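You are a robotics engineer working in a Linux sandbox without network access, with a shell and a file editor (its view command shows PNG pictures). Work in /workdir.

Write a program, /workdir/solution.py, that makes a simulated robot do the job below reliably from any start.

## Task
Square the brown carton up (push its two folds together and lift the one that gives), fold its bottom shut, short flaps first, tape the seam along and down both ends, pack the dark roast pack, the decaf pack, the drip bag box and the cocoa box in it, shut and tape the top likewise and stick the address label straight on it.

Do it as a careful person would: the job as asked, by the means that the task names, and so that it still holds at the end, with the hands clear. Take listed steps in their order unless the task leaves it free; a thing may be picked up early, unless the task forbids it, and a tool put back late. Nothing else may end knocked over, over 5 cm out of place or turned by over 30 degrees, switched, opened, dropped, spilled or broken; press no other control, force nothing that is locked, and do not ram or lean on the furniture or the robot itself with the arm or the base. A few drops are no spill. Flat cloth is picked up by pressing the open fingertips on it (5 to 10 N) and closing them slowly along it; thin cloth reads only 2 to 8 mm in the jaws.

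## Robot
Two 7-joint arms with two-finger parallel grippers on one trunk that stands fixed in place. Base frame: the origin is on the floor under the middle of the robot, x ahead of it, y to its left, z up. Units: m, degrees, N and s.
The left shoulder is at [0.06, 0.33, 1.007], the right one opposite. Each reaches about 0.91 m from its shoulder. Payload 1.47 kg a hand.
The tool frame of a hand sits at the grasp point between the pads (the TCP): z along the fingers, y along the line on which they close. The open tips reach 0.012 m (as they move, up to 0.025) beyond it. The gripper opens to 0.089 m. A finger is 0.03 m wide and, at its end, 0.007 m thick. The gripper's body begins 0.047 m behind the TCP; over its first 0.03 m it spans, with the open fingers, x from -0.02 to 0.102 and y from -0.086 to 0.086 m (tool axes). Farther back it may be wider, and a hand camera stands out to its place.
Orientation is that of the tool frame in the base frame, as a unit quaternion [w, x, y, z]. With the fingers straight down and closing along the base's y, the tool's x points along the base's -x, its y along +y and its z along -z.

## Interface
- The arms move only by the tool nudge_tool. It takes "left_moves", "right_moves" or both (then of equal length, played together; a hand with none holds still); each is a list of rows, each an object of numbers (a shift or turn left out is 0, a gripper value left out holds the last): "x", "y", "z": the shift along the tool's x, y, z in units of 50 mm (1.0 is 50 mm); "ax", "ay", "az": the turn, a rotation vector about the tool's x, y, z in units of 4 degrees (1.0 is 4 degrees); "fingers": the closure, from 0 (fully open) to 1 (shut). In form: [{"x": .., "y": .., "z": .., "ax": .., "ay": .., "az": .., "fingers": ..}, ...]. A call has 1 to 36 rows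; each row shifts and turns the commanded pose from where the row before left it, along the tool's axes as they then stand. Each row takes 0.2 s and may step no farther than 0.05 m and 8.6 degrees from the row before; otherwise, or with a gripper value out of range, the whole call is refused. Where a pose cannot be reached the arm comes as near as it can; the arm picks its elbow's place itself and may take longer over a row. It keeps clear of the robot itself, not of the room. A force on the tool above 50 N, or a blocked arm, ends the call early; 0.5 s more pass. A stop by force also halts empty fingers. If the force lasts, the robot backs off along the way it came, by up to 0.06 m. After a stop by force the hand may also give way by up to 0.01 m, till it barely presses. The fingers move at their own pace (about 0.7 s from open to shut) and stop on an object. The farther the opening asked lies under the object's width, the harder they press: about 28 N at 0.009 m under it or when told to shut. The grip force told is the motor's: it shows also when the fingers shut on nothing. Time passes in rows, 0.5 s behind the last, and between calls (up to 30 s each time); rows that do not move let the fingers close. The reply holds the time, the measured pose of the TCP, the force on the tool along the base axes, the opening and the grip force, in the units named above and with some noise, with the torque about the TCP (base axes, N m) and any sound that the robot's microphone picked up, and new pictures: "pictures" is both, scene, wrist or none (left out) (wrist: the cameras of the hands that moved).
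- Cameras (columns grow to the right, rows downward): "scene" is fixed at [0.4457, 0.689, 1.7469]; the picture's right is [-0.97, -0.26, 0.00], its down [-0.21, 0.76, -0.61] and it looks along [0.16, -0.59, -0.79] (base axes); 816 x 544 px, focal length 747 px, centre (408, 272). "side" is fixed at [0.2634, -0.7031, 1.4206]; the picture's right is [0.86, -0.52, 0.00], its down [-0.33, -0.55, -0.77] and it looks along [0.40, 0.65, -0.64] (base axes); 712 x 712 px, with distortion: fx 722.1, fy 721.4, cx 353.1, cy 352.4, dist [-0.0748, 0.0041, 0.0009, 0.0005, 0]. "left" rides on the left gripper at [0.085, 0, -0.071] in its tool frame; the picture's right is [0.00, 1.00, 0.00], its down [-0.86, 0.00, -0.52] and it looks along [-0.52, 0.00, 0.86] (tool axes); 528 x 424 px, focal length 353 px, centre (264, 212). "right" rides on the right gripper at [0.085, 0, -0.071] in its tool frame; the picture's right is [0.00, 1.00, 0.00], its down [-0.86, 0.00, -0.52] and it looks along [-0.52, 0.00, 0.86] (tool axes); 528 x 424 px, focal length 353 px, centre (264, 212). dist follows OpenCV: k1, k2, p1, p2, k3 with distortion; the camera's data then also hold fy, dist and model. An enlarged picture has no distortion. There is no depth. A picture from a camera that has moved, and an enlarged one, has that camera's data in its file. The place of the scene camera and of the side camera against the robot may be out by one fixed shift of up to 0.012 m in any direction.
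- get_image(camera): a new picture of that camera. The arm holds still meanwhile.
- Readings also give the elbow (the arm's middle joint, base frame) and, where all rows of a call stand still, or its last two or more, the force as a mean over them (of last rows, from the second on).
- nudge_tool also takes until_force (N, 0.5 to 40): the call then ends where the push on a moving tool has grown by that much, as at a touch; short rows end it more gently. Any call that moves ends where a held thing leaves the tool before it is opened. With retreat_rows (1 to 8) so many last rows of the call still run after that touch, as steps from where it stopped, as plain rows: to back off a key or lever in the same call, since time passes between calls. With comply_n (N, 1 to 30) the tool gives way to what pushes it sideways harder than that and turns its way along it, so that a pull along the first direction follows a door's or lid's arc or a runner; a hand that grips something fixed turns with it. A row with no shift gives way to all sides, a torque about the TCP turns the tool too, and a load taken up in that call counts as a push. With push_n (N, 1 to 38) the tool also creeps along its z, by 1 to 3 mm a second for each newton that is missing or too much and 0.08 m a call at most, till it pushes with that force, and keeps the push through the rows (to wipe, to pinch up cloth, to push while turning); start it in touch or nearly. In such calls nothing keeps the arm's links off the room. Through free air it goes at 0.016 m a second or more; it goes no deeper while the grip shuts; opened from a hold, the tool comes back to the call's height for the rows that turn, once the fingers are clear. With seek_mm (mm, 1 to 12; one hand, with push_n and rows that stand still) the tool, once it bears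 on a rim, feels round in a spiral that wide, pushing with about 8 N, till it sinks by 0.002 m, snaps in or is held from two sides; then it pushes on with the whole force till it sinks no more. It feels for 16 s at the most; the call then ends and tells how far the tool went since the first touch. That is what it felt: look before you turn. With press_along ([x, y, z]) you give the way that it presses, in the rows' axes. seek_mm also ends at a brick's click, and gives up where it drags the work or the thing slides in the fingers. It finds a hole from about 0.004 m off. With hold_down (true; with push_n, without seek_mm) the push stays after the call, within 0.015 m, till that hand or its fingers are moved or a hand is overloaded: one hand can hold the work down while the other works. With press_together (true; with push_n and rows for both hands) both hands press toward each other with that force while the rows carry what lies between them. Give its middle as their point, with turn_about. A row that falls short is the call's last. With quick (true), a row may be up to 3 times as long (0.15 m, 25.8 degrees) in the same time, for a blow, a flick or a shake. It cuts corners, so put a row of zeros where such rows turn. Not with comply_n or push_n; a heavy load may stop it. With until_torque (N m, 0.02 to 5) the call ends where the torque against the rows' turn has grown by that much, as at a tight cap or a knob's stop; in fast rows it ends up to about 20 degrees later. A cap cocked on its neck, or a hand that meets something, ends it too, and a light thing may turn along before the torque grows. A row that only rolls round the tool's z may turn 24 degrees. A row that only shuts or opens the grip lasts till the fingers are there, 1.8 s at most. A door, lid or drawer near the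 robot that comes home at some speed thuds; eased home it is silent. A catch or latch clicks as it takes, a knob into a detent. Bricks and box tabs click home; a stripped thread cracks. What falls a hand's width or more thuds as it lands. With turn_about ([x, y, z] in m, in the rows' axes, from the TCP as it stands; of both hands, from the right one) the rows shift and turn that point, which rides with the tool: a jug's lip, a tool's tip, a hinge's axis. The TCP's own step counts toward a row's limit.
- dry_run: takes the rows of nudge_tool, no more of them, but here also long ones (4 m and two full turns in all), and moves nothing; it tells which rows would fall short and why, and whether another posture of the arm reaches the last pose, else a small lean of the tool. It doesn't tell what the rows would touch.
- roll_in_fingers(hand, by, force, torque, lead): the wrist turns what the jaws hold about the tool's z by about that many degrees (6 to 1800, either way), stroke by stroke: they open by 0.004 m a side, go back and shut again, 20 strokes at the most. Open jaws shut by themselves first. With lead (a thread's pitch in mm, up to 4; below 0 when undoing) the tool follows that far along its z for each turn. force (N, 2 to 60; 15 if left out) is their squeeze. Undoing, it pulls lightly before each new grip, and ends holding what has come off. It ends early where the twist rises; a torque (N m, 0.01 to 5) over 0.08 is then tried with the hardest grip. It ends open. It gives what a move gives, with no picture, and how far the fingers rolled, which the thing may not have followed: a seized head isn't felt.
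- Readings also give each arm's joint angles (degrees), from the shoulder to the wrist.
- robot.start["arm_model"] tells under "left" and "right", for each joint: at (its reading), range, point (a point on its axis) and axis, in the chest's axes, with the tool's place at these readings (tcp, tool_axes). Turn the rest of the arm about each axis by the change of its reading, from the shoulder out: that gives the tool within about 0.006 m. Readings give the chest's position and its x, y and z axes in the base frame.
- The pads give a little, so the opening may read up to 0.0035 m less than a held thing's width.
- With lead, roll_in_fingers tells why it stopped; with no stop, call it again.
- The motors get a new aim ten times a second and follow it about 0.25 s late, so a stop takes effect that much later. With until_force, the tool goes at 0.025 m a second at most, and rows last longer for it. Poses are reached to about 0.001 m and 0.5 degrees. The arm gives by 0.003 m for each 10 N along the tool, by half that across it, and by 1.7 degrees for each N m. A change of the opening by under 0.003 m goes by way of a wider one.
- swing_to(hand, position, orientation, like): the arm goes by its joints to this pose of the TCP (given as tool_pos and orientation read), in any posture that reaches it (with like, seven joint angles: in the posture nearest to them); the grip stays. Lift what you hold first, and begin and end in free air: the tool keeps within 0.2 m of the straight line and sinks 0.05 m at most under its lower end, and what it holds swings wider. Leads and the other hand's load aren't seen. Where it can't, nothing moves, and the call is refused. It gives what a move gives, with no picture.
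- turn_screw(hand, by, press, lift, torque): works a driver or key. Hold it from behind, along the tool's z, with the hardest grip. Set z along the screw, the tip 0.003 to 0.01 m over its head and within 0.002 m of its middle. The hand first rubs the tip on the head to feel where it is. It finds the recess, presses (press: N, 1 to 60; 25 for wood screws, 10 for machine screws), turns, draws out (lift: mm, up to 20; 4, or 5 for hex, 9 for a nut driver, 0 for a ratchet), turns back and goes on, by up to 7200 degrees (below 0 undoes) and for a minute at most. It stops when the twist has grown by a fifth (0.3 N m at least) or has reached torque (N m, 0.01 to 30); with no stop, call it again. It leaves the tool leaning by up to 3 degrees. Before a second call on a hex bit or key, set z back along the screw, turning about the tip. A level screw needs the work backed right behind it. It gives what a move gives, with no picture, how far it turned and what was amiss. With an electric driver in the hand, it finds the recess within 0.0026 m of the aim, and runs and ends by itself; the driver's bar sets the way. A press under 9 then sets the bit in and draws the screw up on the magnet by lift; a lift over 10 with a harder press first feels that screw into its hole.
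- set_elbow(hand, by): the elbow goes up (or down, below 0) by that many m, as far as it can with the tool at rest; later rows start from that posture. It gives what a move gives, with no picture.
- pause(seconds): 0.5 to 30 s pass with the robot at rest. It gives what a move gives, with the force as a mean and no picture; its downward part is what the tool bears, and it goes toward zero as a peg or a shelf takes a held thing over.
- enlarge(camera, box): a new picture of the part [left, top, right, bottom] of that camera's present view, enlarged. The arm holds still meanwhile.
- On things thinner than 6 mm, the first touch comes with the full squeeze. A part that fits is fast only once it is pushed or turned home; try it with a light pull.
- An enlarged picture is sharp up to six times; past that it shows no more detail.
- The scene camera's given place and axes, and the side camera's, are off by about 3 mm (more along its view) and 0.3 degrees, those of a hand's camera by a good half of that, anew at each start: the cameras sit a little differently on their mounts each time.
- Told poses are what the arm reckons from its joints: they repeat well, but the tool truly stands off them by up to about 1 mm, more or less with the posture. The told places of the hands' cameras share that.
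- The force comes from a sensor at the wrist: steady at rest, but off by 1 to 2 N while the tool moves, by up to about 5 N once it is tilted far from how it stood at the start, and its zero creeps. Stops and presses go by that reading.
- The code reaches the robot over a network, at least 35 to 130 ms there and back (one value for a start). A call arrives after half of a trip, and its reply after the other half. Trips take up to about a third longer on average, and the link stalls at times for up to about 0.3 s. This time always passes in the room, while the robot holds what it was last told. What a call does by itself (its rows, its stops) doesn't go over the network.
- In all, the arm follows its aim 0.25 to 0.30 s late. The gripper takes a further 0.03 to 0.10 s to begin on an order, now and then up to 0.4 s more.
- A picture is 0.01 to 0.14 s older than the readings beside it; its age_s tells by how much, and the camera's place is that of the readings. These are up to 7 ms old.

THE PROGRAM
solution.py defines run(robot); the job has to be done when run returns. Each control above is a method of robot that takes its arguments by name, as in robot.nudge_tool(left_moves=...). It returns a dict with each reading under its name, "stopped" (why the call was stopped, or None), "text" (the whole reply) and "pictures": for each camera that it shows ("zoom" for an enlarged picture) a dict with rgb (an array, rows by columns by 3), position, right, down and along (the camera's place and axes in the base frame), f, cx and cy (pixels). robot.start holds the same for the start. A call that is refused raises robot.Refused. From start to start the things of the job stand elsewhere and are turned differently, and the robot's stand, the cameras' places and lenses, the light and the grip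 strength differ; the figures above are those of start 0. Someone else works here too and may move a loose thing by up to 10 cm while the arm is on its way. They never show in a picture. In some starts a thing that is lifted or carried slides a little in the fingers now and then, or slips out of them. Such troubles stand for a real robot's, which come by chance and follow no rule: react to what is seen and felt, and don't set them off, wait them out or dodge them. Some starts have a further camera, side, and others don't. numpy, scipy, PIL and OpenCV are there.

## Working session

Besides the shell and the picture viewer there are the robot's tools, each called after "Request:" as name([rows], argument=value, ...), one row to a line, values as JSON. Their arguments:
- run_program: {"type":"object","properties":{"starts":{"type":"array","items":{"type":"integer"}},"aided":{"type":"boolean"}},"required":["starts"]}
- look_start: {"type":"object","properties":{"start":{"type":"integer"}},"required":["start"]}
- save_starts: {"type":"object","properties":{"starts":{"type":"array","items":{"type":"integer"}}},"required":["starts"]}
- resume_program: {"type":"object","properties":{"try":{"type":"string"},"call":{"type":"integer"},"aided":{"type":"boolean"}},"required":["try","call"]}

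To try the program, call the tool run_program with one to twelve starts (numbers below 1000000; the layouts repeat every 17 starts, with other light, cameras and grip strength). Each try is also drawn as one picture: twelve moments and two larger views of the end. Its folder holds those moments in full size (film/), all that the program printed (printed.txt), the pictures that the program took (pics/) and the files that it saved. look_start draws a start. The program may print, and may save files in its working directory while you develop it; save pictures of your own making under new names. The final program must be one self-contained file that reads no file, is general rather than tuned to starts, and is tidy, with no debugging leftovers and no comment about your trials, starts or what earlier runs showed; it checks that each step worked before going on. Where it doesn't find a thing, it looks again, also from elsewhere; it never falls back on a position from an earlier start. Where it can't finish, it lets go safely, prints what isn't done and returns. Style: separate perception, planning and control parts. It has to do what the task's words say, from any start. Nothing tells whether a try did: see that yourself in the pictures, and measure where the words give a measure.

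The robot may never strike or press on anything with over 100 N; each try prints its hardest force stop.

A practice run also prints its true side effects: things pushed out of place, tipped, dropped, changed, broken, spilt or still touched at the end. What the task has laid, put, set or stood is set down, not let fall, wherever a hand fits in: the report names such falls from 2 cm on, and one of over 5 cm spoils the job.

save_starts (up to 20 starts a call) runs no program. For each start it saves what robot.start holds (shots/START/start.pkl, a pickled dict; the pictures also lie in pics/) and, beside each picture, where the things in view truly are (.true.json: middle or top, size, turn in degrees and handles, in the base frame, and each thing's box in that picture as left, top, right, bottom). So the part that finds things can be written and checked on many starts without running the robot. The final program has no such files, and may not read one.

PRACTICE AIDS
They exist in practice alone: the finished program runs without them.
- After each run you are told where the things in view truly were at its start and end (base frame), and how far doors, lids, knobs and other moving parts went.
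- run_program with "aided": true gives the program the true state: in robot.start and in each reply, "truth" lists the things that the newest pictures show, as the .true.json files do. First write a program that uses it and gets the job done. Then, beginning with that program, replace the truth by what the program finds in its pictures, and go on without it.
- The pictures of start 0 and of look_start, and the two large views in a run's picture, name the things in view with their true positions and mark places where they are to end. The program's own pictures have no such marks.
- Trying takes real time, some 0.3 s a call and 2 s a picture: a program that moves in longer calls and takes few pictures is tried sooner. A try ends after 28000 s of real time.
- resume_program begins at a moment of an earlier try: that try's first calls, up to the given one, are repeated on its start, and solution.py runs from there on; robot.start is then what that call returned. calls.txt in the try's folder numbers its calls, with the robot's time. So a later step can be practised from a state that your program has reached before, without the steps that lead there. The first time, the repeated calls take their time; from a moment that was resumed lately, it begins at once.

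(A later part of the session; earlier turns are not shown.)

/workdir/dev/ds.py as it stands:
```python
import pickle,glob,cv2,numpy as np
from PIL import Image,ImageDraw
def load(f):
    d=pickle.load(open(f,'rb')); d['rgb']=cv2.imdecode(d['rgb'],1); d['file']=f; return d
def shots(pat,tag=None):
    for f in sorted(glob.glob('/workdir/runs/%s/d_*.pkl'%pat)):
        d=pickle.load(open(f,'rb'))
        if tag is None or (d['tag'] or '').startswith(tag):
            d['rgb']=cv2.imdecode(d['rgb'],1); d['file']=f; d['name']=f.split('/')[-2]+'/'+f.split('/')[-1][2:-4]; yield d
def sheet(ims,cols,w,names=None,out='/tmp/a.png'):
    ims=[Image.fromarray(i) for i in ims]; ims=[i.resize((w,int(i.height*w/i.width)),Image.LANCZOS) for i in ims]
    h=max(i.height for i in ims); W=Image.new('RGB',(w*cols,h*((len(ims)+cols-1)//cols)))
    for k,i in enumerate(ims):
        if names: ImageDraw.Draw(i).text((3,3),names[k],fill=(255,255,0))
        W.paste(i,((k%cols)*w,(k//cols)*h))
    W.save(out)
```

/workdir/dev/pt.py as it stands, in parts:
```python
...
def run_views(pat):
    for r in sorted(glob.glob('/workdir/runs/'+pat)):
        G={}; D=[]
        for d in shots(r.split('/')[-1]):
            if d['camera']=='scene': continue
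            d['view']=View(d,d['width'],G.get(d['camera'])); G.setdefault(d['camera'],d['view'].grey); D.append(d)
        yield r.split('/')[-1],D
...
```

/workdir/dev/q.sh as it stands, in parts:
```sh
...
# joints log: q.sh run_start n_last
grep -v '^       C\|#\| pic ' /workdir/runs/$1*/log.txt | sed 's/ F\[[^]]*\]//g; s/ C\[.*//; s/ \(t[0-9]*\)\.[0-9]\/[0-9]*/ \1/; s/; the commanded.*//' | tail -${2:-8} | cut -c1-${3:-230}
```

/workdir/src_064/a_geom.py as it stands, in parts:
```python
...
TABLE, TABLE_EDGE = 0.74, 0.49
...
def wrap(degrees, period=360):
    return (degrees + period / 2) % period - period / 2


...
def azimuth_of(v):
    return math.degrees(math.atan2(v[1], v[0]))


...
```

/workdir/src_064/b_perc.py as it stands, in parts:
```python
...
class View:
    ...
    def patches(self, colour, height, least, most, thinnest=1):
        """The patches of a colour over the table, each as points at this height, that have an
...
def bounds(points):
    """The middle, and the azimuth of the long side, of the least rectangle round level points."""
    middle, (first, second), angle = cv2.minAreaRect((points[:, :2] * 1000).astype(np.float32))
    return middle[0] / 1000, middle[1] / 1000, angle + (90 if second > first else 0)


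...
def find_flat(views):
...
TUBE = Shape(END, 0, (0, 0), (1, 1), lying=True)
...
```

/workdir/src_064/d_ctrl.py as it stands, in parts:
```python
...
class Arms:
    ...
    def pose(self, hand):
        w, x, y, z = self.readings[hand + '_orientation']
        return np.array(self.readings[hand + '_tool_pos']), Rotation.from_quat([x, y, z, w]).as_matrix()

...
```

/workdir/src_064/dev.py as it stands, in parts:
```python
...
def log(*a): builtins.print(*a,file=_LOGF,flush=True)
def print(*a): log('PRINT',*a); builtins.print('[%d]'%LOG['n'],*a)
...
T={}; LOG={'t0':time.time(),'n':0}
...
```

View /tmp/a.png

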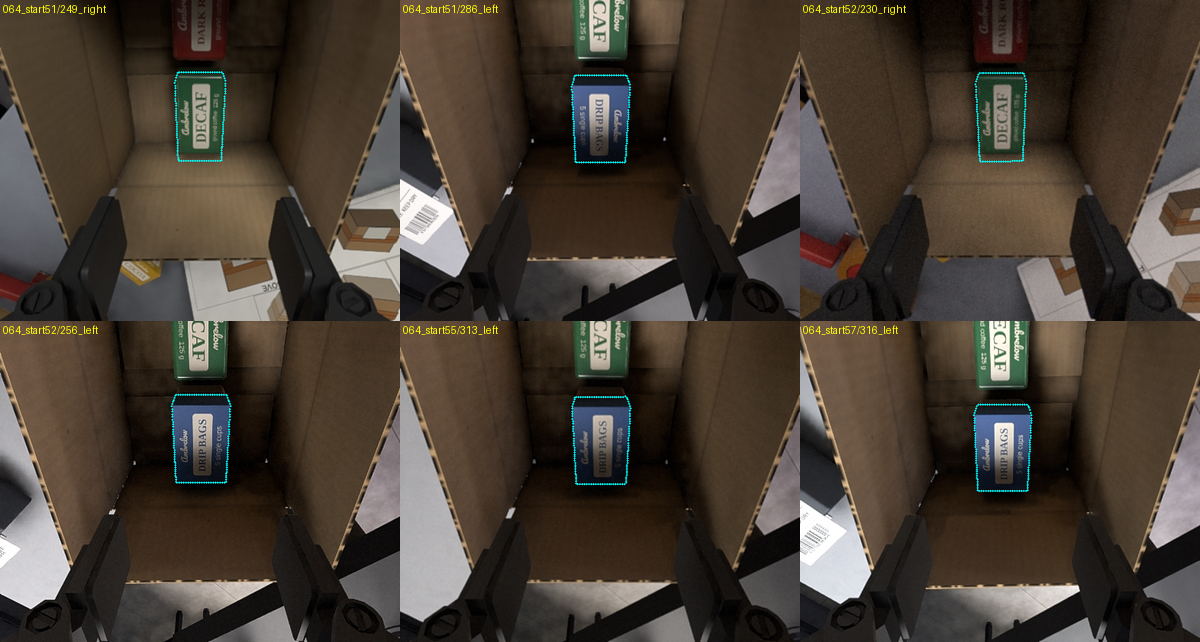

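```bash
cd /workdir && cat > dev/l.sh <<'EOF'
#!/bin/bash
# l.sh run_start from to [width] [keepq]: log lines between calls
f=$(ls /workdir/runs/$1*/log.txt)
awk -v a=$2 -v b=$3 '/^[0-9]+ /{n=$1} n>=a&&n<=b' $f | if [ -z "$5" ]; then sed 's/ q\[[^]]*\]//g'; else cat; fi | sed -e 's/ el \[.*//; s/ dev \[[^]]*\] \[[^]]*\]//; s/; the commanded pose.*//; s/ \(t[0-9]*\)\.[0-9]\/[0-9]*//; s/  */ /g' | awk '/^ ?C\[/{if($0==p)next;p=$0} {print}' | cut -c1-${4:-150}
EOF
chmod +x dev/l.sh; echo 67; dev/l.sh 064_start67 60 100 | grep -v MOVED; echo 60; dev/l.sh 064_start60 66 95 | grep -v MOVED
```

```text
67
60 l[419 193 1190] F[0.2 0.0 0.2] w89 | r[418 -267 1191] F[0.6 -0.3 -0.7] w89 
61 pic left carton BOTTOM_OPEN
 C[673 36 891] y138 t90 rw=91
62 pic right carton BOTTOM_OPEN
 fit err BOTTOM_OPEN [2.0 -0.2 0.0] 0.6 skew 0.2/1.0 [1 -0] sup 0.99
 < [611 -38 891] -41.4 skew 0.2
 done? True
=== STEP folding its bottom shut call 62
63 r[468 -126 1102] F[-0.1 -0.2 0.2] w0 
64 r[524 34 1092] F[0.3 0.0 0.3] w0 
65 
66 r[525 33 1067] F[-0.2 0.3 0.3] w0 
67 r[525 35 1062] F[-0.8 -0.7 7.7] w0 
 C[673 39 893] y138 t90 rb=2 rw=91
68 r[596 -22 959] F[0.8 -0.3 2.2] w0 
 C[672 41 895] y139 t91 rb=98 rw=89
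69 r[576 -9 1084] F[0.2 -0.4 -0.3] w0 
 C[677 40 891] y140 t90 rb=49 rw=88
70 r[692 -113 1090] F[0.0 0.0 0.2] w0 
71 
72 r[693 -114 1068] F[0.3 0.3 0.5] w0 
73 r[693 -114 1063] F[-0.3 -0.7 6.6] w0 
74 r[630 -49 960] F[-0.7 0.8 2.7] w0 
 C[680 37 891] y140 t90 lb=97 rb=49 rw=88
75 r[644 -69 1085] F[0.3 -0.3 -0.2] w0 
 C[681 36 891] y140 t90 lb=48 rb=49 rw=88
76 r[472 -197 1098] F[0.3 -0.5 -0.6] w0 
77 l[626 -12 1076] F[-0.1 -0.1 -0.1] w89 
78 l[619 -5 953] F[-0.8 0.3 6.7] w90 
 C[680 36 891] y140 t90 lb=93 rb=92 rw=88
79 r[526 -135 1037] F[0.2 -0.1 -0.6] w0 
 C[681 36 891] y140 t90 lb=93 rb=93 rw=88
80 r[555 -104 1034] F[-2.8 -3.0 2.9] w0 
 C[683 40 891] y140 t90 kb=18 ft=3 lb=94 rb=92 rw=88
81 r[576 -80 969] F[1.7 1.4 11.3] w0 
 C[681 37 891] y140 t90 kb=90 lb=94 rb=92 rw=88
82 l[622 -6 982] F[-0.7 -0.3 0.2] w89 !! stopped in row 3 (left hand): the held thing left the tool
 C[682 38 892] y140 t90 kb=85 lb=89 rb=90 rw=88
83 l[626 -14 1084] F[-0.1 0.2 -0.1] w89 
 C[682 38 891] y140 t90 kb=86 lb=89 rb=90 rw=88
84 l[696 119 1098] F[0.0 0.1 -0.4] w0 
85 l[668 88 1038] F[-0.2 0.0 0.2] w0 
86 l[640 56 1038] F[1.6 3.0 2.1] w0 
 C[668 24 894] y141 t91 kb=88 kt=10 fb=12 lb=90 rb=90 rw=88
87 l[614 27 960] F[0.0 -0.2 -0.2] w0 
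 C[627 -13 892] y151 t90 kb=78 kt=10 lb=89 rb=90 rw=88
88 
89 l[681 103 1066] F[0.1 0.1 -0.1] w0 | r[511 -152 1060] F[0.7 -0.3 -0.3] w0 
 C[623 -12 891] y152 t90 kb=44 lb=85 rb=89 rw=88
90 l[449 299 1082] F[0.0 -0.1 0.2] w0 | r[450 -301 1078] F[0.2 -0.2 0.3] w0 
91 r[450 -300 1080] F[-0.1 -0.2 0.1] w0 
 > carton BOTTOM_FOLDED
92 l[420 190 1191] F[0.1 0.2 -0.1] w89 | r[419 -268 1191] F[0.7 -0.1 -0.2] w89 
93 pic left carton BOTTOM_FOLDED
94 pic right carton BOTTOM_FOLDED
 fit err BOTTOM_FOLDED [-2.0 -1.0 0.0] -0.6 skew -1.0/-2.0 [35 48] sup 0.72
 < [572 -96 891] -28.6 skew -1.0
 done? True
=== STEP taping its bottom call 94
 > gun
95 r[668 -477 1040] F[0.1 -0.4 0.1] w89 
96 pic right gun
 < [863 -518 769] 1.0 skew 0.0
97 r[785 -546 846] F[0.0 -0.1 0.4] w55 
98 
99 pic right taping its bottom
100 r[785 -546 774] F[0.2 -0.4 0.1] w55 
60
66 r[526 35 1067] F[-1.4 -0.4 0.6] w0 
67 r[526 36 1062] F[-1.1 -0.2 9.4] w0 
 C[677 34 892] y138 t90 rw=88
68 r[598 -21 959] F[0.2 -1.4 2.8] w0 
 C[675 39 891] y139 t90 rb=97 rw=88
69 r[576 -8 1084] F[-0.8 -0.6 -0.1] w0 
 C[675 39 891] y139 t90 rb=48 rw=88
70 r[691 -114 1091] F[-1.3 -0.4 0.6] w0 
71 
72 r[692 -115 1068] F[-1.3 -0.3 0.1] w0 
73 r[692 -115 1063] F[-1.7 -0.5 6.7] w0 
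74 r[629 -49 961] F[-0.4 0.8 3.4] w0 
 C[678 34 891] y138 t90 lb=96 rb=48 rw=88
75 r[644 -70 1084] F[-0.8 -0.5 0.0] w0 
 C[678 33 891] y138 t90 lb=48 rb=48 rw=88
76 r[471 -196 1097] F[-2.9 -0.8 1.0] w0 
77 l[629 -10 1078] F[-0.5 -0.5 -0.3] w89 
78 l[622 -4 954] F[-1.2 -0.4 5.8] w90 
 C[678 33 891] y138 t90 lb=92 rb=91 rw=88
79 r[526 -134 1037] F[-2.8 -0.8 0.5] w0 
 C[678 33 891] y138 t90 lb=92 rb=92 rw=88
80 r[555 -105 1034] F[-5.4 -4.4 3.3] w0 
 C[682 39 891] y138 t90 kb=18 ft=4 lb=93 rb=91 rw=89
81 r[577 -80 969] F[-1.8 -0.5 15.3] w0 
 C[680 36 891] y138 t90 kb=90 ft=2 lb=93 rb=91 rw=89
82 l[623 -4 979] F[0.2 0.8 -0.1] w89 !! stopped in row 3 (left hand): the held thing left the tool
 C[681 37 891] y138 t90 kb=86 ft=2 lb=90 rb=90 rw=89
83 l[626 -14 1084] F[-0.9 -0.4 0.1] w89 
84 l[697 118 1098] F[-0.7 0.1 -0.3] w0 
85 l[668 87 1039] F[-0.7 0.1 0.1] w0 
86 l[640 55 1039] F[1.2 2.9 2.4] w0 
 C[668 23 895] y139 t91 kb=88 kt=10 fb=13 ft=2 lb=90 rb=90 rw=88
87 l[615 26 961] F[-1.0 -0.1 0.0] w0 
 C[626 -14 891] y147 t90 kb=78 kt=10 lb=89 rb=90 rw=88
88 
89 l[683 101 1067] F[-0.9 0.3 -0.1] w0 | r[510 -150 1061] F[-2.5 -1.0 0.5] w0 
 C[625 -15 891] y147 t90 kb=48 lb=86 rb=89 rw=88
90 l[450 299 1080] F[-0.7 -0.5 0.0] w0 | r[449 -300 1078] F[-0.4 -0.8 0.4] w0 
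91 r[450 -300 1080] F[-0.9 -1.0 0.0] w0 
 > carton BOTTOM_FOLDED
92 l[420 192 1192] F[-1.3 -0.4 -0.3] w89 | r[419 -268 1191] F[-3.4 -1.5 0.8] w89 
93 pic left carton BOTTOM_FOLDED
94 pic right carton BOTTOM_FOLDED
 fit err BOTTOM_FOLDED [0.8 0.3 0.0] -0.1 skew -1.7/-2.0 [4 48] sup 0.81
 < [570 -95 891] -33.1 skew -1.7
 done? False
PRINT not done: folding its bottom shut
95 r[455 -271 1098] F[-2.5 -0.5 1.1] w0 
```

```bash
cd /workdir && grep -n "def fold" -A32 src_063/e_job.py | sed -n 1,62p | cut -c1-170; for s in 51 52 55 62; do dev/l.sh 064_start$s 60 140 | grep -v MOVED | grep -A9 "left the tool" | grep "^ C" | head -4 | cut -c1-70; echo; done
```

```text
254:    def fold_short_flap(self, end, angle):
255-        arms, box = self.arms, self.box
256-        arms.go('right', short_flap_pose(box, end, 0, 0.035), width=0)
257-        arms.settle('right')
258-        arms.go('right', short_flap_pose(box, end, 0, 0.011))
259-        arms.go('right', short_flap_pose(box, end, 0), step=0.004)
260-        arms.go('right', *[short_flap_pose(box, end, a) for a in sweep(0, angle, 5)])
261-        arms.go('right', *[short_flap_pose(box, end, a, 0.003 + (angle - a) * 0.0002) for a in sweep(angle, 50, 10)],
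262-                short_flap_pose(box, end, 45, 0.05))
263-
264:    def fold_long_flap(self, hand):
265-        arms, box = self.arms, self.box
266-        along = -0.03 if hand == 'left' else 0.0
267-        arms.go(hand, long_flap_pose(box, hand, 0, 0.008, along), width=0)
268-        if not arms.go(hand, *[long_flap_pose(box, hand, a, -0.003, along) for a in (0, 8, 16, 24)], guard=14):
269-            raise Trouble('a long flap is jammed')
270-        arms.go(hand, *[long_flap_pose(box, hand, a, -0.003, along) for a in sweep(24, 90, 7)],
271-                long_flap_pose(box, hand, 90, -0.012, along), step=0.012)
272-
273:    def fold_flaps(self, depth):
274-        arms, box = self.arms, self.box
275-        arms.go('right', (box.at(-0.05, -0.16, RIM + 0.06), short_flap_pose(box, -1, 0)[1]), width=0)
276-        for end in (-1, 1):
277-            self.fold_short_flap(end, depth)
278-        outside = shifted(long_flap_pose(box, 'right', 0, 0.09), 0.06 * Z)
279-        arms.go('right', outside)
280-        arms.go('left', shifted(short_flaps_hold(box, 0.12), 0.12 * Y), short_flaps_hold(box, 0.12), width=FULL_WIDTH)
281-        arms.go('left', short_flaps_hold(box, 0.08), short_flaps_hold(box, 0.04), short_flaps_hold(box, -0.008), step=0.015)
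282-        self.fold_long_flap('right')
283-        arms.go('left', short_flaps_hold(box, 0.04), short_flaps_hold(box, 0.125))
284-        arms.go('left', shifted(long_flap_pose(box, 'left', 0, 0.05, -0.03), 0.06 * Z), width=0)
285-        self.fold_long_flap('left')
286-        arms.wait(2)
287-        arms.go_both(*[{hand: long_flap_pose(box, hand, a, gap, -0.03 if hand == 'left' else 0.0) for hand in HANDS}
288-                       for a, gap in [(a, 0) for a in sweep(96, 36, 12)] + [(25, 0.07)]])
289-        self.home()
290-
291:    def fold_bottom(self):
292-        self.see_carton(BOTTOM_OPEN)
293-        self.fold_flaps(98)
294-
295:    def fold_top(self):
296-        self.see_carton(TOP_OPEN)
297-        self.fold_flaps(96)
298-
299-    # The tape gun
300-
301-    def take_gun(self):
302-        arms = self.arms
303-        self.see_gun()
304-        gun = self.gun
305-        arms.go('right', gun_grasp(gun, 0.15), gun_grasp(gun, 0.07), width=0.055)
306-        arms.settle('right')
307-        self.view('right')
308-        arms.go('right', gun_grasp(gun), step=0.02)
309-        if not 0.017 < arms.grip('right', 0) < 0.027:
310-            raise Trouble('the gun is not in the fingers')
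311-        arms.carrying['right'] = True
312-        arms.go('right', gun_grasp(gun, 0.02), shifted(gun_grasp(gun, 0.2), -0.05 * gun.x), step=0.02)
313-        arms.go('right', GUN_WAYPOINT, GUN_HANGING)
314-        self.straighten_gun()
315-
 C[676 12 891] y141 t90 kb=90 kt=2 fb=90 lb=90 rb=90 rw=89

 C[681 35 891] y138 t90 kb=90 fb=90 ft=2 lb=90 rb=90 rw=89
 C[682 35 891] y138 t90 kb=90 fb=90 ft=3 lb=90 rb=90 rw=89
 C[683 35 891] y138 t90 kb=90 fb=90 ft=3 lb=90 rb=90 rw=89

 C[673 36 891] y138 t90 rw=90
 C[676 39 891] y139 t90 kb=90 kt=2 fb=90 ft=2 lb=90 rb=90 rw=90

 C[681 36 891] y139 t90 kb=90 fb=90 ft=2 lb=90 rb=90 rw=88
 C[682 36 891] y139 t90 kb=90 fb=90 ft=3 lb=90 rb=90 rw=88
 C[682 37 891] y139 t90 kb=90 fb=90 ft=3 lb=90 rb=90 rw=88
```

```bash
cd /workdir && cat runs/064*/log.txt | grep -o '!! .*' | sed 's/row [0-9]*/row N/; s/; the commanded.*//' | grep -v "^!! \(rip\|snap\)" | cut -c1-110 | sort | uniq -c | sort -rn | head -12; echo 53; dev/l.sh 064_start53 36 48 | grep -v MOVED; echo 55;  dev/l.sh 064_start55 39 42 220 q| grep -v MOVED; echo 63; dev/l.sh 064_start63 286 294 220 q| grep -v MOVED; grep -h "# squeeze" runs/064*/log.txt | cut -c8-22 | paste -sd' '
```

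```text
     27 !! stopped in row N (left hand): the held thing left the tool
     20 !! row N
     10 !! stopped in row N (right hand): the held thing left the tool
      1 !! stopped in row N (right hand): the force on the tool changed by as much as was asked
      1 !! stopped in row N (left hand): the force on the tool changed by as much as was asked
      1 !! row N (row 3: joint 1 at its end (1 is at the shoulder); short by 0.013 m and 1.0 degrees)
      1 !! row N (row 21: the arm is stretched; short by 0.037 m and 0.0 degrees)
      1 !! row N (row 1: joint 1 at its end (1 is at the shoulder); short by 0.01 m and 0.0 degrees)
      1 !! row N (row 1: joint 1 at its end (1 is at the shoulder); short by 0.009 m and 0.0 degrees)
53
36 l[677 120 825] F[-0.3 -0.4 0.2] w0 | r[678 -338 833] F[-0.1 0.1 -0.4] w0 
37 
38 l[677 117 766] F[-0.4 0.2 0.1] w0 | r[679 -335 773] F[0.1 0.0 0.1] w0 
39 l[682 103 766] F[-2.0 20.7 4.1] w0 | r[680 -322 774] F[0.1 -19.6 0.4] w0 
 C[683 -15 742] y-90 t0 
40 l[681 100 802] F[-1.0 16.7 1.1] w0 | r[679 -323 773] F[0.7 -16.4 -1.2] w0 
 C[683 -17 760] y-90 t9 rw=11
 # squeeze 16.5 tq [-0.37 0.07 -0.00]
41 l[678 42 974] F[-0.9 0.1 -0.1] w0 | r[680 -166 771] F[0.5 -4.2 6.3] w0 
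 C[686 60 746] y-91 t2 
42 r[678 -303 986] F[-0.2 0.1 0.1] w0 
 C[685 52 742] y-92 t0 
43 l[678 -70 902] F[-0.5 -0.2 -0.2] w0 
44 
45 l[678 244 1012] F[-0.7 -0.4 -0.4] w0 
46 l[451 299 1081] F[0.0 0.2 0.1] w0 | r[450 -301 1080] F[0.3 -0.3 -0.1] w0 
47 l[450 300 1080] F[-0.3 0.2 0.1] w0 
 > carton TUBE
48 l[424 179 1155] F[-0.4 0.1 -0.2] w89 | r[424 -275 1155] F[-0.1 0.3 0.2] w89 
55
39 l[660 -49 915] F[-0.9 2.4 14.5] w0 q[8 51 21 64 32 64 -7] 
 C[675 9 835] y76 t142 rw=135
40 
41 l[715 231 985] F[-1.2 -0.8 0.4] w0 q[-11 67 21 22 25 104 -10] !! row 21 (row 21: the arm is stretched; short by 0.037 m and 0.0 degrees)
 C[693 81 853] y76 t98 rw=135
PRINT While squaring the carton up: a pose is out of reach.
42 pic scene squaring the carton up
63
286 pic left carton TOP_OPEN
 C[673 38 797] y-42 t90 kb=90 fb=90 lb=90 rb=90 rw=88
287 pic right carton TOP_OPEN
 fit err TOP_OPEN [0.5 1.8 0.0] 0.3 skew 0.8/-2.0 [1 -2] sup 0.98
 < [612 -35 798] -41.7 skew 0.8
 done? True
=== STEP packing the drip bag box call 287
 > good drip bag box
288 l[688 211 1041] F[-0.6 -0.8 -1.3] w89 q[172 -9 -153 124 38 -15 -36] 
289 pic left good drip bag box
 < [893 170 760] 95.4 skew 0.0
290 l[789 191 1028] F[-0.2 -0.8 -0.9] w0 q[176 -66 -97 36 91 -60 -156] !! row 3 (row 3: joint 1 at its end (1 is at the shoulder); short by 0.013 m and 1.0 degrees)
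PRINT While packing the drip bag box: a pose is out of reach.
291 pic scene packing the drip bag box
292 r[418 -264 1109] F[-0.7 -0.4 -0.4] w89 q[32 -60 -33 156 16 37 -56] 
293 l[787 191 1037] F[-0.4 -1.3 -1.1] w0 q[176 -65 -96 34 91 -61 -157] !! row 1 (row 1: joint 1 at its end (1 is at the shoulder); short by 0.01 m and 0.0 degrees)
PRINT Gave up packing the drip bag box: a pose is out of reach.
PRINT Not done: packing the drip bag box; packing the cocoa box; folding its top shut; taping its top; sticking the label on.
294 pic scene packing the drip bag box
 squeeze 16.8 d  squeeze 16.5 d  squeeze 16.5 d  squeeze 17.0 d  squeeze 18.0 d  squeeze 15.9 d  squeeze 16.9 d  squeeze 16.4 d  squeeze 17.3 d  squeeze 16.7 d  squeeze 16.8 d  squeeze 16.4 d
```

```bash
cd /workdir && echo 55; dev/l.sh 064_start55 250 272 130 | grep -v "^ C\| pic " | sed -n '1,12p;24,50p'; echo 63;  dev/l.sh 064_start63 102 104 150 | grep -v "^ C\| pic "; dev/l.sh 064_start63 222 224 150 | grep -v "^ C\| pic "; echo 52;  dev/l.sh 064_start52 388 390 150 | grep -v "^ C\| pic "; for s in 51 52 55 57 60 61; do grep -A2 "# squeeze" runs/064_start$s/log.txt | grep "^[0-9]" | head -1 | sed 's/ q\[[^]]*\]//g' | cut -c1-120; grep -B2 "# squeeze" runs/064_start$s/log.txt | sed 's/ q\[[^]]*\]//g' | head -2 | paste -sd' ' | tr -s ' '| cut -c1-160; done
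```

```text
55
250 l[675 295 772] F[-0.2 0.6 -0.1] w54 
 MOVED drip bag box [667 298 760] -> [666 295 760] yaw -4 tilt 0 since 249
251 l[674 295 792] F[-0.2 0.7 -0.6] w54 
 MOVED drip bag box [666 295 760] -> [666 295 780] yaw -4 tilt 0 since 250
252 l[675 294 1013] F[-0.6 0.3 -1.3] w54 
 MOVED drip bag box [666 295 780] -> [666 295 1001] yaw -4 tilt 0 since 251
253 l[614 44 1012] F[1.2 -0.2 -0.6] w0 !! stopped in row 10 (left hand): the held thing left the tool
 MOVED drip bag box [666 295 1001] -> [632 165 760] yaw -20 tilt 0 since 252
PRINT While packing the drip bag box: it has slipped out of the fingers.
255 r[418 -265 1108] F[0.5 0.3 0.1] w89 
256 l[612 44 1100] F[-0.4 0.6 -0.1] w0 
257 l[449 300 1081] F[-0.9 0.5 -0.4] w0 | r[450 -300 1080] F[0.5 1.0 0.4] w89 
266 l[631 162 849] F[0.1 0.1 -0.2] w0 
267 
268 l[630 163 821] F[-0.4 0.4 -0.3] w0 
269 l[630 163 818] F[0.1 0.1 -0.3] w0 
270 l[630 163 815] F[-0.2 0.5 -0.3] w0 
271 l[630 163 812] F[-0.6 0.5 -0.3] w0 
272 l[631 162 809] F[0.2 0.3 -0.8] w0 
PRINT While packing the drip bag box: the left hand has met nothing.
63
102 r[709 -528 774] F[-0.4 -0.2 0.3] w55 
103 r[709 -528 774] F[-0.4 -0.4 0.5] w22 
 MOVED red tape gun [751 -523 769] -> [751 -521 769] yaw -13 tilt 0 since 102
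104 r[667 -519 897] F[-1.0 -1.0 -1.9] w0 !! stopped in row 9 (right hand): the held thing left the tool
 MOVED red tape gun [751 -521 769] -> [717 -529 769] yaw -16 tilt 0 since 103
PRINT While taping its bottom: it has slipped out of the fingers.
222 l[658 281 776] F[0.2 0.4 -0.2] w55 
223 l[658 281 796] F[-0.1 0.6 -1.9] w55 
 MOVED dark roast pack [645 268 762] -> [645 268 782] yaw -137 tilt 0 since 222
224 l[659 283 952] F[0.9 1.6 -2.3] w0 !! stopped in row 7 (left hand): the held thing left the tool
 MOVED dark roast pack [645 268 782] -> [652 274 762] yaw -138 tilt 0 since 223
PRINT While packing the dark roast pack: it has slipped out of the fingers.
52
388 r[762 -303 794] F[0.1 0.2 -0.9] w50 
 MOVED cocoa box [759 -304 761] -> [758 -304 781] yaw -1 tilt 0 since 387
389 r[762 -303 1014] F[-0.4 0.7 -0.1] w50 
 MOVED cocoa box [758 -304 781] -> [761 -303 1001] yaw -1 tilt 12 since 388
390 r[693 -169 1013] F[-0.3 1.2 0.4] w0 !! stopped in row 11 (right hand): the held thing left the tool
 MOVED cocoa box [761 -303 1001] -> [726 -225 761] yaw 44 tilt 0 since 389
PRINT While packing the cocoa box: it has slipped out of the fingers.
40 t69.9/104 l[658 1 979] F[0.6 2.0 5.8] w0 | r[623 -206 767] F[0.1 -5.0 -1.1] w0 
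39 t62.3/92 l[670 58 803] F[2.4 16.8 1.4] w0 | r[598 -359 772] F[-2.6 -17.0 -1.3] w0 C[653 -57 760] y-100 t10 rw=11
25 t53.1/81 l[681 62 979] F[0.2 2.3 5.5] w0 | r[681 -146 767] F[0.2 -3.2 -0.1] w0 
24 t45.4/65 l[684 151 803] F[0.4 16.5 0.6] w0 | r[682 -274 772] F[0.4 -16.1 -1.0] w0 C[683 34 760] y-90 t9 
37 t67.3/100 l[687 60 979] F[-0.4 1.1 4.4] w0 | r[635 -143 766] F[0.0 -3.1 -0.5] w0 
36 t59.6/86 l[722 204 805] F[3.2 16.6 1.4] w0 | r[621 -206 770] F[-4.0 -16.7 -2.0] w0 C[695 91 761] y-104 t10 rw=11
53 t88.4/131 l[679 -7 979] F[-0.7 2.4 5.2] w0 | r[681 -215 766] F[0.1 -3.9 -0.9] w0 
52 t80.7/118 l[682 51 802] F[-0.3 18.1 1.3] w0 | r[682 -373 774] F[0.4 -17.8 -1.5] w0 C[682 -65 759] y-91 t9 rw=11
37 t68.0/97 l[680 63 979] F[-2.0 1.3 5.3] w0 | r[680 -146 766] F[-2.0 -2.9 -0.3] w0 
36 t60.4/81 l[683 148 804] F[-0.2 15.7 0.9] w0 | r[681 -277 773] F[-1.1 -15.9 -0.9] w0 C[683 31 760] y-90 t10 
38 t71.8/104 l[667 62 978] F[-1.3 1.7 4.4] w0 | r[678 -147 766] F[-0.5 -4.5 -0.6] w0 
37 t64.1/89 l[667 138 804] F[-0.5 17.1 1.4] w0 | r[685 -286 773] F[0.7 -16.8 -1.3] w0 C[672 21 760] y-88 t10 
```

```bash
cd /workdir && cat > dev/t_hand.py <<'EOF'
from pt import *
ims=[];names=[]
for r in sorted(glob.glob('/workdir/runs/'+sys.argv[1])):
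    out=[]
    for d in shots(r.split('/')[-1]):
        tag=d['tag'] or ''
        if d['camera']=='scene': continue
        p,R=d['pose']
        if tag.startswith('packing'):
            n=tag[12:]; t=d['T'].get(n)
            if t is None or t['centre'][2]<0.95: continue
            out.append('%s %s t%.0f'%(n[:4],np.round(R.T@(t['centre']-p)*1000).astype(int),t['tilt']))
            if len(ims)<4 and r.endswith('51'): ims.append(d['rgb']); names.append(d['name'])
        if tag.startswith('sticking') and d['width']<0.01:
            t=d['T']['address label']; out.append('label %s y%.1f t%.0f'%(np.round(R.T@(t['centre']-p)*1000).astype(int),wrap(t['yaw']+90-azimuth_of(R[:,2]),180),t['tilt']))
            if r[-2:] in('51','55'): ims.append(d['rgb']); names.append(d['name'])
    print(r[-7:],'; '.join(out))
sheet(ims[:6],3,360,names)
EOF
cd dev; python3 t_hand.py '064*' | tr -s ' '; grep -h "# label\|# tape\|# early\|# cut" ../runs/064*/log.txt | sed 's/ dev.*//; s/ *# //' | sort | paste -sd';' 
```

```text
start51 dark [-18 0 14] t0; deca [-15 0 14] t0; drip [-9 0 11] t0; coco [-1 0 13] t0; label [-1 10 61] y0.0 t33
start52 dark [-17 0 20] t9; deca [-16 0 14] t0; drip [-9 1 13] t0; coco [-3 0 12] t1; coco [-3 0 13] t0; coco [-4 0 13] t0
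start53 
start55 dark [-15 0 14] t0; deca [-21 -1 14] t0; drip [-9 0 14] t0; coco [-6 -1 13] t1; label [-3 10 61] y0.2 t34
start57 dark [-16 0 14] t0; deca [-20 0 14] t0; drip [-8 0 11] t3; coco [-6 1 13] t0; label [-1 10 63] y0.3 t34
start60 dark [-18 0 14] t0; deca [-14 1 14] t1; drip [-11 0 12] t0; coco [-3 0 18] t2; label [ 1 10 58] y0.6 t34
start61 dark [-18 0 14] t0; deca [-18 0 14] t0; drip [-9 0 12] t0; coco [-6 0 14] t0; coco [-5 0 13] t1; coco [-6 0 12] t0
start62 dark [-17 0 16] t0; deca [-19 0 13] t0; drip [-9 0 12] t0; coco [-5 0 14] t0; label [ 0 10 60] y-0.3 t33
start63 dark [-16 0 15] t0; deca [-17 0 14] t0
start65 dark [-17 1 14] t0; deca [-20 0 14] t0; drip [-10 0 12] t0; coco [-2 0 13] t1; label [ 0 9 58] y-0.2 t33
start66 dark [-16 0 14] t0; deca [-15 0 15] t1; drip [-8 0 12] t0; coco [-3 0 12] t0; coco [-2 0 13] t1; coco [-3 -1 13] t0; coco [-2 0 14] t0
start67 
cut at -38;cut at -38;cut at -38;cut at -38;cut at -38;cut at -38;cut at -38;cut at -38;cut at -38;cut at -38;cut at -38;cut at -38;cut at -38;cut at -38;cut at -38;cut at -38;early -0.2;early -0.5;early -2.0;early -2.2;early -2.3;early -2.7;early -2.9;early -3.1;early -4.5;early -4.8;early -5.2;early -5.8;early 0.4;early 0.5;early 0.7;early 1.0;early 1.7;early 3.1;early 3.3;early 3.3;label -2.0 0.3 0.2;label -2.8 -0.9 0.5;label -2.9 -0.6 0.0;label -3.1 1.0 0.2;label -3.4 -0.4 -0.3;label -3.8 0.6 -0.1;tape 0.69 0.57 0.08;tape 0.69 0.57 0.14;tape 0.69 0.58 0.07;tape 0.69 0.60 0.15;tape 0.70 0.58 0.09;tape 0.70 0.59 0.05;tape 0.70 0.60 0.10;tape 0.71 0.56 0.12;tape 0.71 0.59 0.11;tape 0.71 0.60 0.09;tape 0.72 0.57 0.17;tape 0.72 0.58 0.09;tape 0.72 0.60 0.12;tape 0.72 0.62 0.12;tape 0.73 0.63 0.05;tape 0.74 0.59 0.09
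```

View /tmp/a.png

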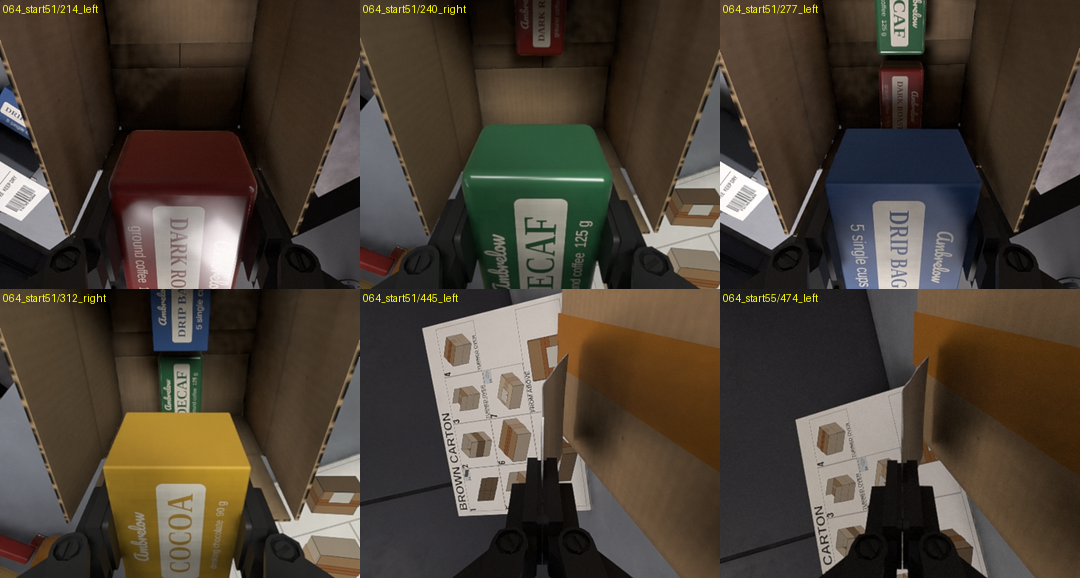

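```bash
cd /workdir && for s in 51 57 62 65; do grep -B9 -A2 "# cut" runs/064_start$s/log.txt | grep "^[0-9]" | sed 's/ q\[[^]]*\]//; s/ t[0-9./]* / /; s/r\[[^]]*\] //; s/w2[0-9]//' | paste -sd' ' | tr -s ' ' | sed 's/ \([0-9]*\) F/|F/g' | cut -c1-330; done; cat > dev/t_flat.py <<'EOF'
from pt import *
for r,D in run_views('064*'):
    V=[d for d in D if d['tag']=='carton TUBE'][:2]
    f=find_flat([d['view'] for d in V]); print(r[-2:],f is not None,'%.2f'%SUP[0],end='; ')
EOF
cd dev; python3 t_flat.py
```

```text
147 F[-2.4 1.0 -7.9]|F[-1.8 -0.1 -7.3]|F[-1.7 0.4 -7.7]|F[-2.9 1.9 -7.3] !! snap|F[-0.7 -0.5 -8.0]|F[-2.1 0.4 -7.7]|F[-1.8 0.2 -8.0]|F[-2.5 0.3 -8.0]|F[-3.1 1.7 -7.2] !! snap|F[-1.0 -1.2 -7.5] 
177 F[-0.8 2.0 -4.2]|F[-1.2 2.1 -3.9]|F[-1.8 2.6 -3.4]|F[-2.8 2.8 -3.2] !! snap|F[-0.2 1.0 -4.2]|F[-1.6 2.6 -4.7]|F[-1.6 2.5 -4.5]|F[-2.0 3.2 -4.5]|F[-2.9 4.4 -4.6] !! snap|F[0.0 1.7 -4.8] 
135 F[-2.7 2.2 -4.8]|F[-2.9 2.1 -4.4]|F[-2.0 1.5 -4.9]|F[-4.0 2.8 -4.4] !! snap|F[-0.9 1.3 -5.0]|F[-2.0 2.2 -5.2]|F[-1.9 2.5 -4.8]|F[-1.3 0.8 -4.8]|F[-3.7 2.7 -4.7] !! snap|F[-0.6 1.5 -5.2] 
157 F[-1.6 1.1 -3.8]|F[-1.9 0.6 -3.8]|F[-2.2 0.8 -3.7]|F[-2.7 2.6 -4.4] !! snap|F[0.2 -0.5 -3.6]|F[-1.0 1.5 -4.1]|F[-0.8 0.3 -4.5]|F[-0.3 0.6 -4.1]|F[-2.5 2.0 -4.4] !! snap|F[0.0 0.1 -4.2] 
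51 False 0.00; 52 False 0.00; 53 False 0.00; 55 False 0.00; 57 False 0.00; 60 False 0.00; 61 False 0.00; 62 False 0.00; 63 False 0.00; 65 False 0.00; 66 False 0.00; 67 False 0.00; 
```

```bash
cd /workdir/dev && cat > t_flat.py <<'EOF'
from pt import *
for r,D in run_views('064_start5[23]'):
    V=[d for d in D if d['tag']=='carton TUBE'][:6]
    print(r,[[np.round(bounds(p),2).tolist() for p in d['view'].patches('card',TABLE+0.008,0.02,0.2,21)] for d in V])
    for k in range(0,len(V),2): f=find_flat([d['view'] for d in V[k:k+2]]); print(f is not None,'%.2f'%SUP[0])
sheet([d['rgb'] for d in V[:2]+V[4:6]],4,300)
EOF
python3 t_flat.py
```

```text
064_start52 [[[0.69, -0.71, 118.15], [0.45, -0.36, 118.15]], []]
False 0.00
064_start53 [[[0.68, -0.04, 88.1], [0.69, -0.75, 118.29], [0.45, -0.39, 118.29]], [[0.68, -0.05, 88.66]], [[0.68, -0.02, 88.3]], [[0.68, -0.04, 88.34]], [[0.69, 0.08, 172.37]], [[0.68, -0.12, 1.24]]]
False 0.00
True 0.98
True 0.93
```

View /tmp/a.png

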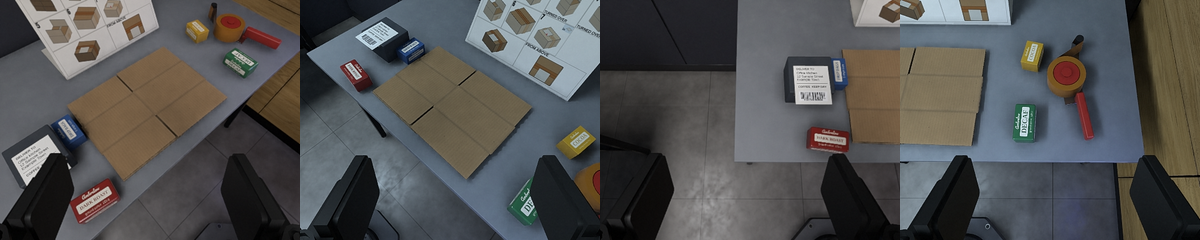

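```bash
cd /workdir && python3 - <<'EOF'
import re,glob
for f in sorted(glob.glob('runs/064*/log.txt')):
    step='';out={};ob=None;L=open(f).read().split('\n');j7=0
    for i,l in enumerate(L):
        if l.startswith('=== STEP'): step=l[9:30]
        for h,q in re.findall(r'([lr])\[[^]]*\] F\[[^]]*\] w\d+ q\[([^]]*)\]',l):
            q=list(map(int,q.split()))
            if abs(q[0])>100 or abs(q[2])>120 or abs(q[4])>150 or abs(q[6])>160: out.setdefault((step,h),(l.split()[0],q))
        if 'rw=13' in l and ob is None and step.startswith('squar'): ob=re.search(r'F\[[^]]*\]',L[i-1]) and re.search(r'F\[[^]]*\]',L[i-1]).group(0)
    print(f[14:16],ob,' '.join('%s %s %s %s;'%(k[0][:14],k[1],*v) for k,v in out.items()).replace(', ',' '))
EOF
```

```text
51 F[0.0 0.3 0.9] taping its bot r 168 [108 -55 -100 88 17 67 -89]; taping its top r 427 [105 -52 -109 101 27 59 -104];
52 None taping its bot r 153 [104 -58 -94 96 13 59 -85]; turning it ove r 172 [104 -33 -65 106 136 -75 -135];
53 None 
55 F[-0.9 2.4 14.5] folding its bo l 93 [-130 41 147 133 -30 66 29]; taping its bot r 167 [106 -47 -102 95 27 62 -94]; turning it ove r 186 [105 -33 -65 106 136 -76 -134]; taping its top r 456 [106 -52 -107 103 27 55 -103];
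57 F[0.1 0.7 0.6] taping its bot r 181 [-87 48 127 159 -8 -32 140]; taping its top r 459 [110 -42 -119 101 40 64 -112];
60 None taping its bot r 165 [-62 61 128 153 33 -40 95]; turning it ove r 202 [107 -36 -64 106 133 -78 -132]; taping its top r 412 [105 -58 -103 103 19 53 -98];
61 None taping its bot r 167 [102 -52 -96 99 20 57 -90]; turning it ove r 186 [105 -34 -65 106 135 -76 -134];
62 None taping its top r 415 [107 -51 -108 102 28 57 -104];
63 None taping its bot r 175 [-59 64 126 151 34 -42 92]; packing the dr l 288 [172 -9 -153 124 38 -15 -36];
65 F[0.4 -0.2 0.9] taping its bot r 176 [111 -49 -105 90 25 65 -94]; turning it ove r 195 [107 -36 -64 106 133 -78 -131]; taping its top r 405 [105 -54 -106 103 24 54 -102];
66 None 
67 F[-0.3 0.4 0.4] 
```

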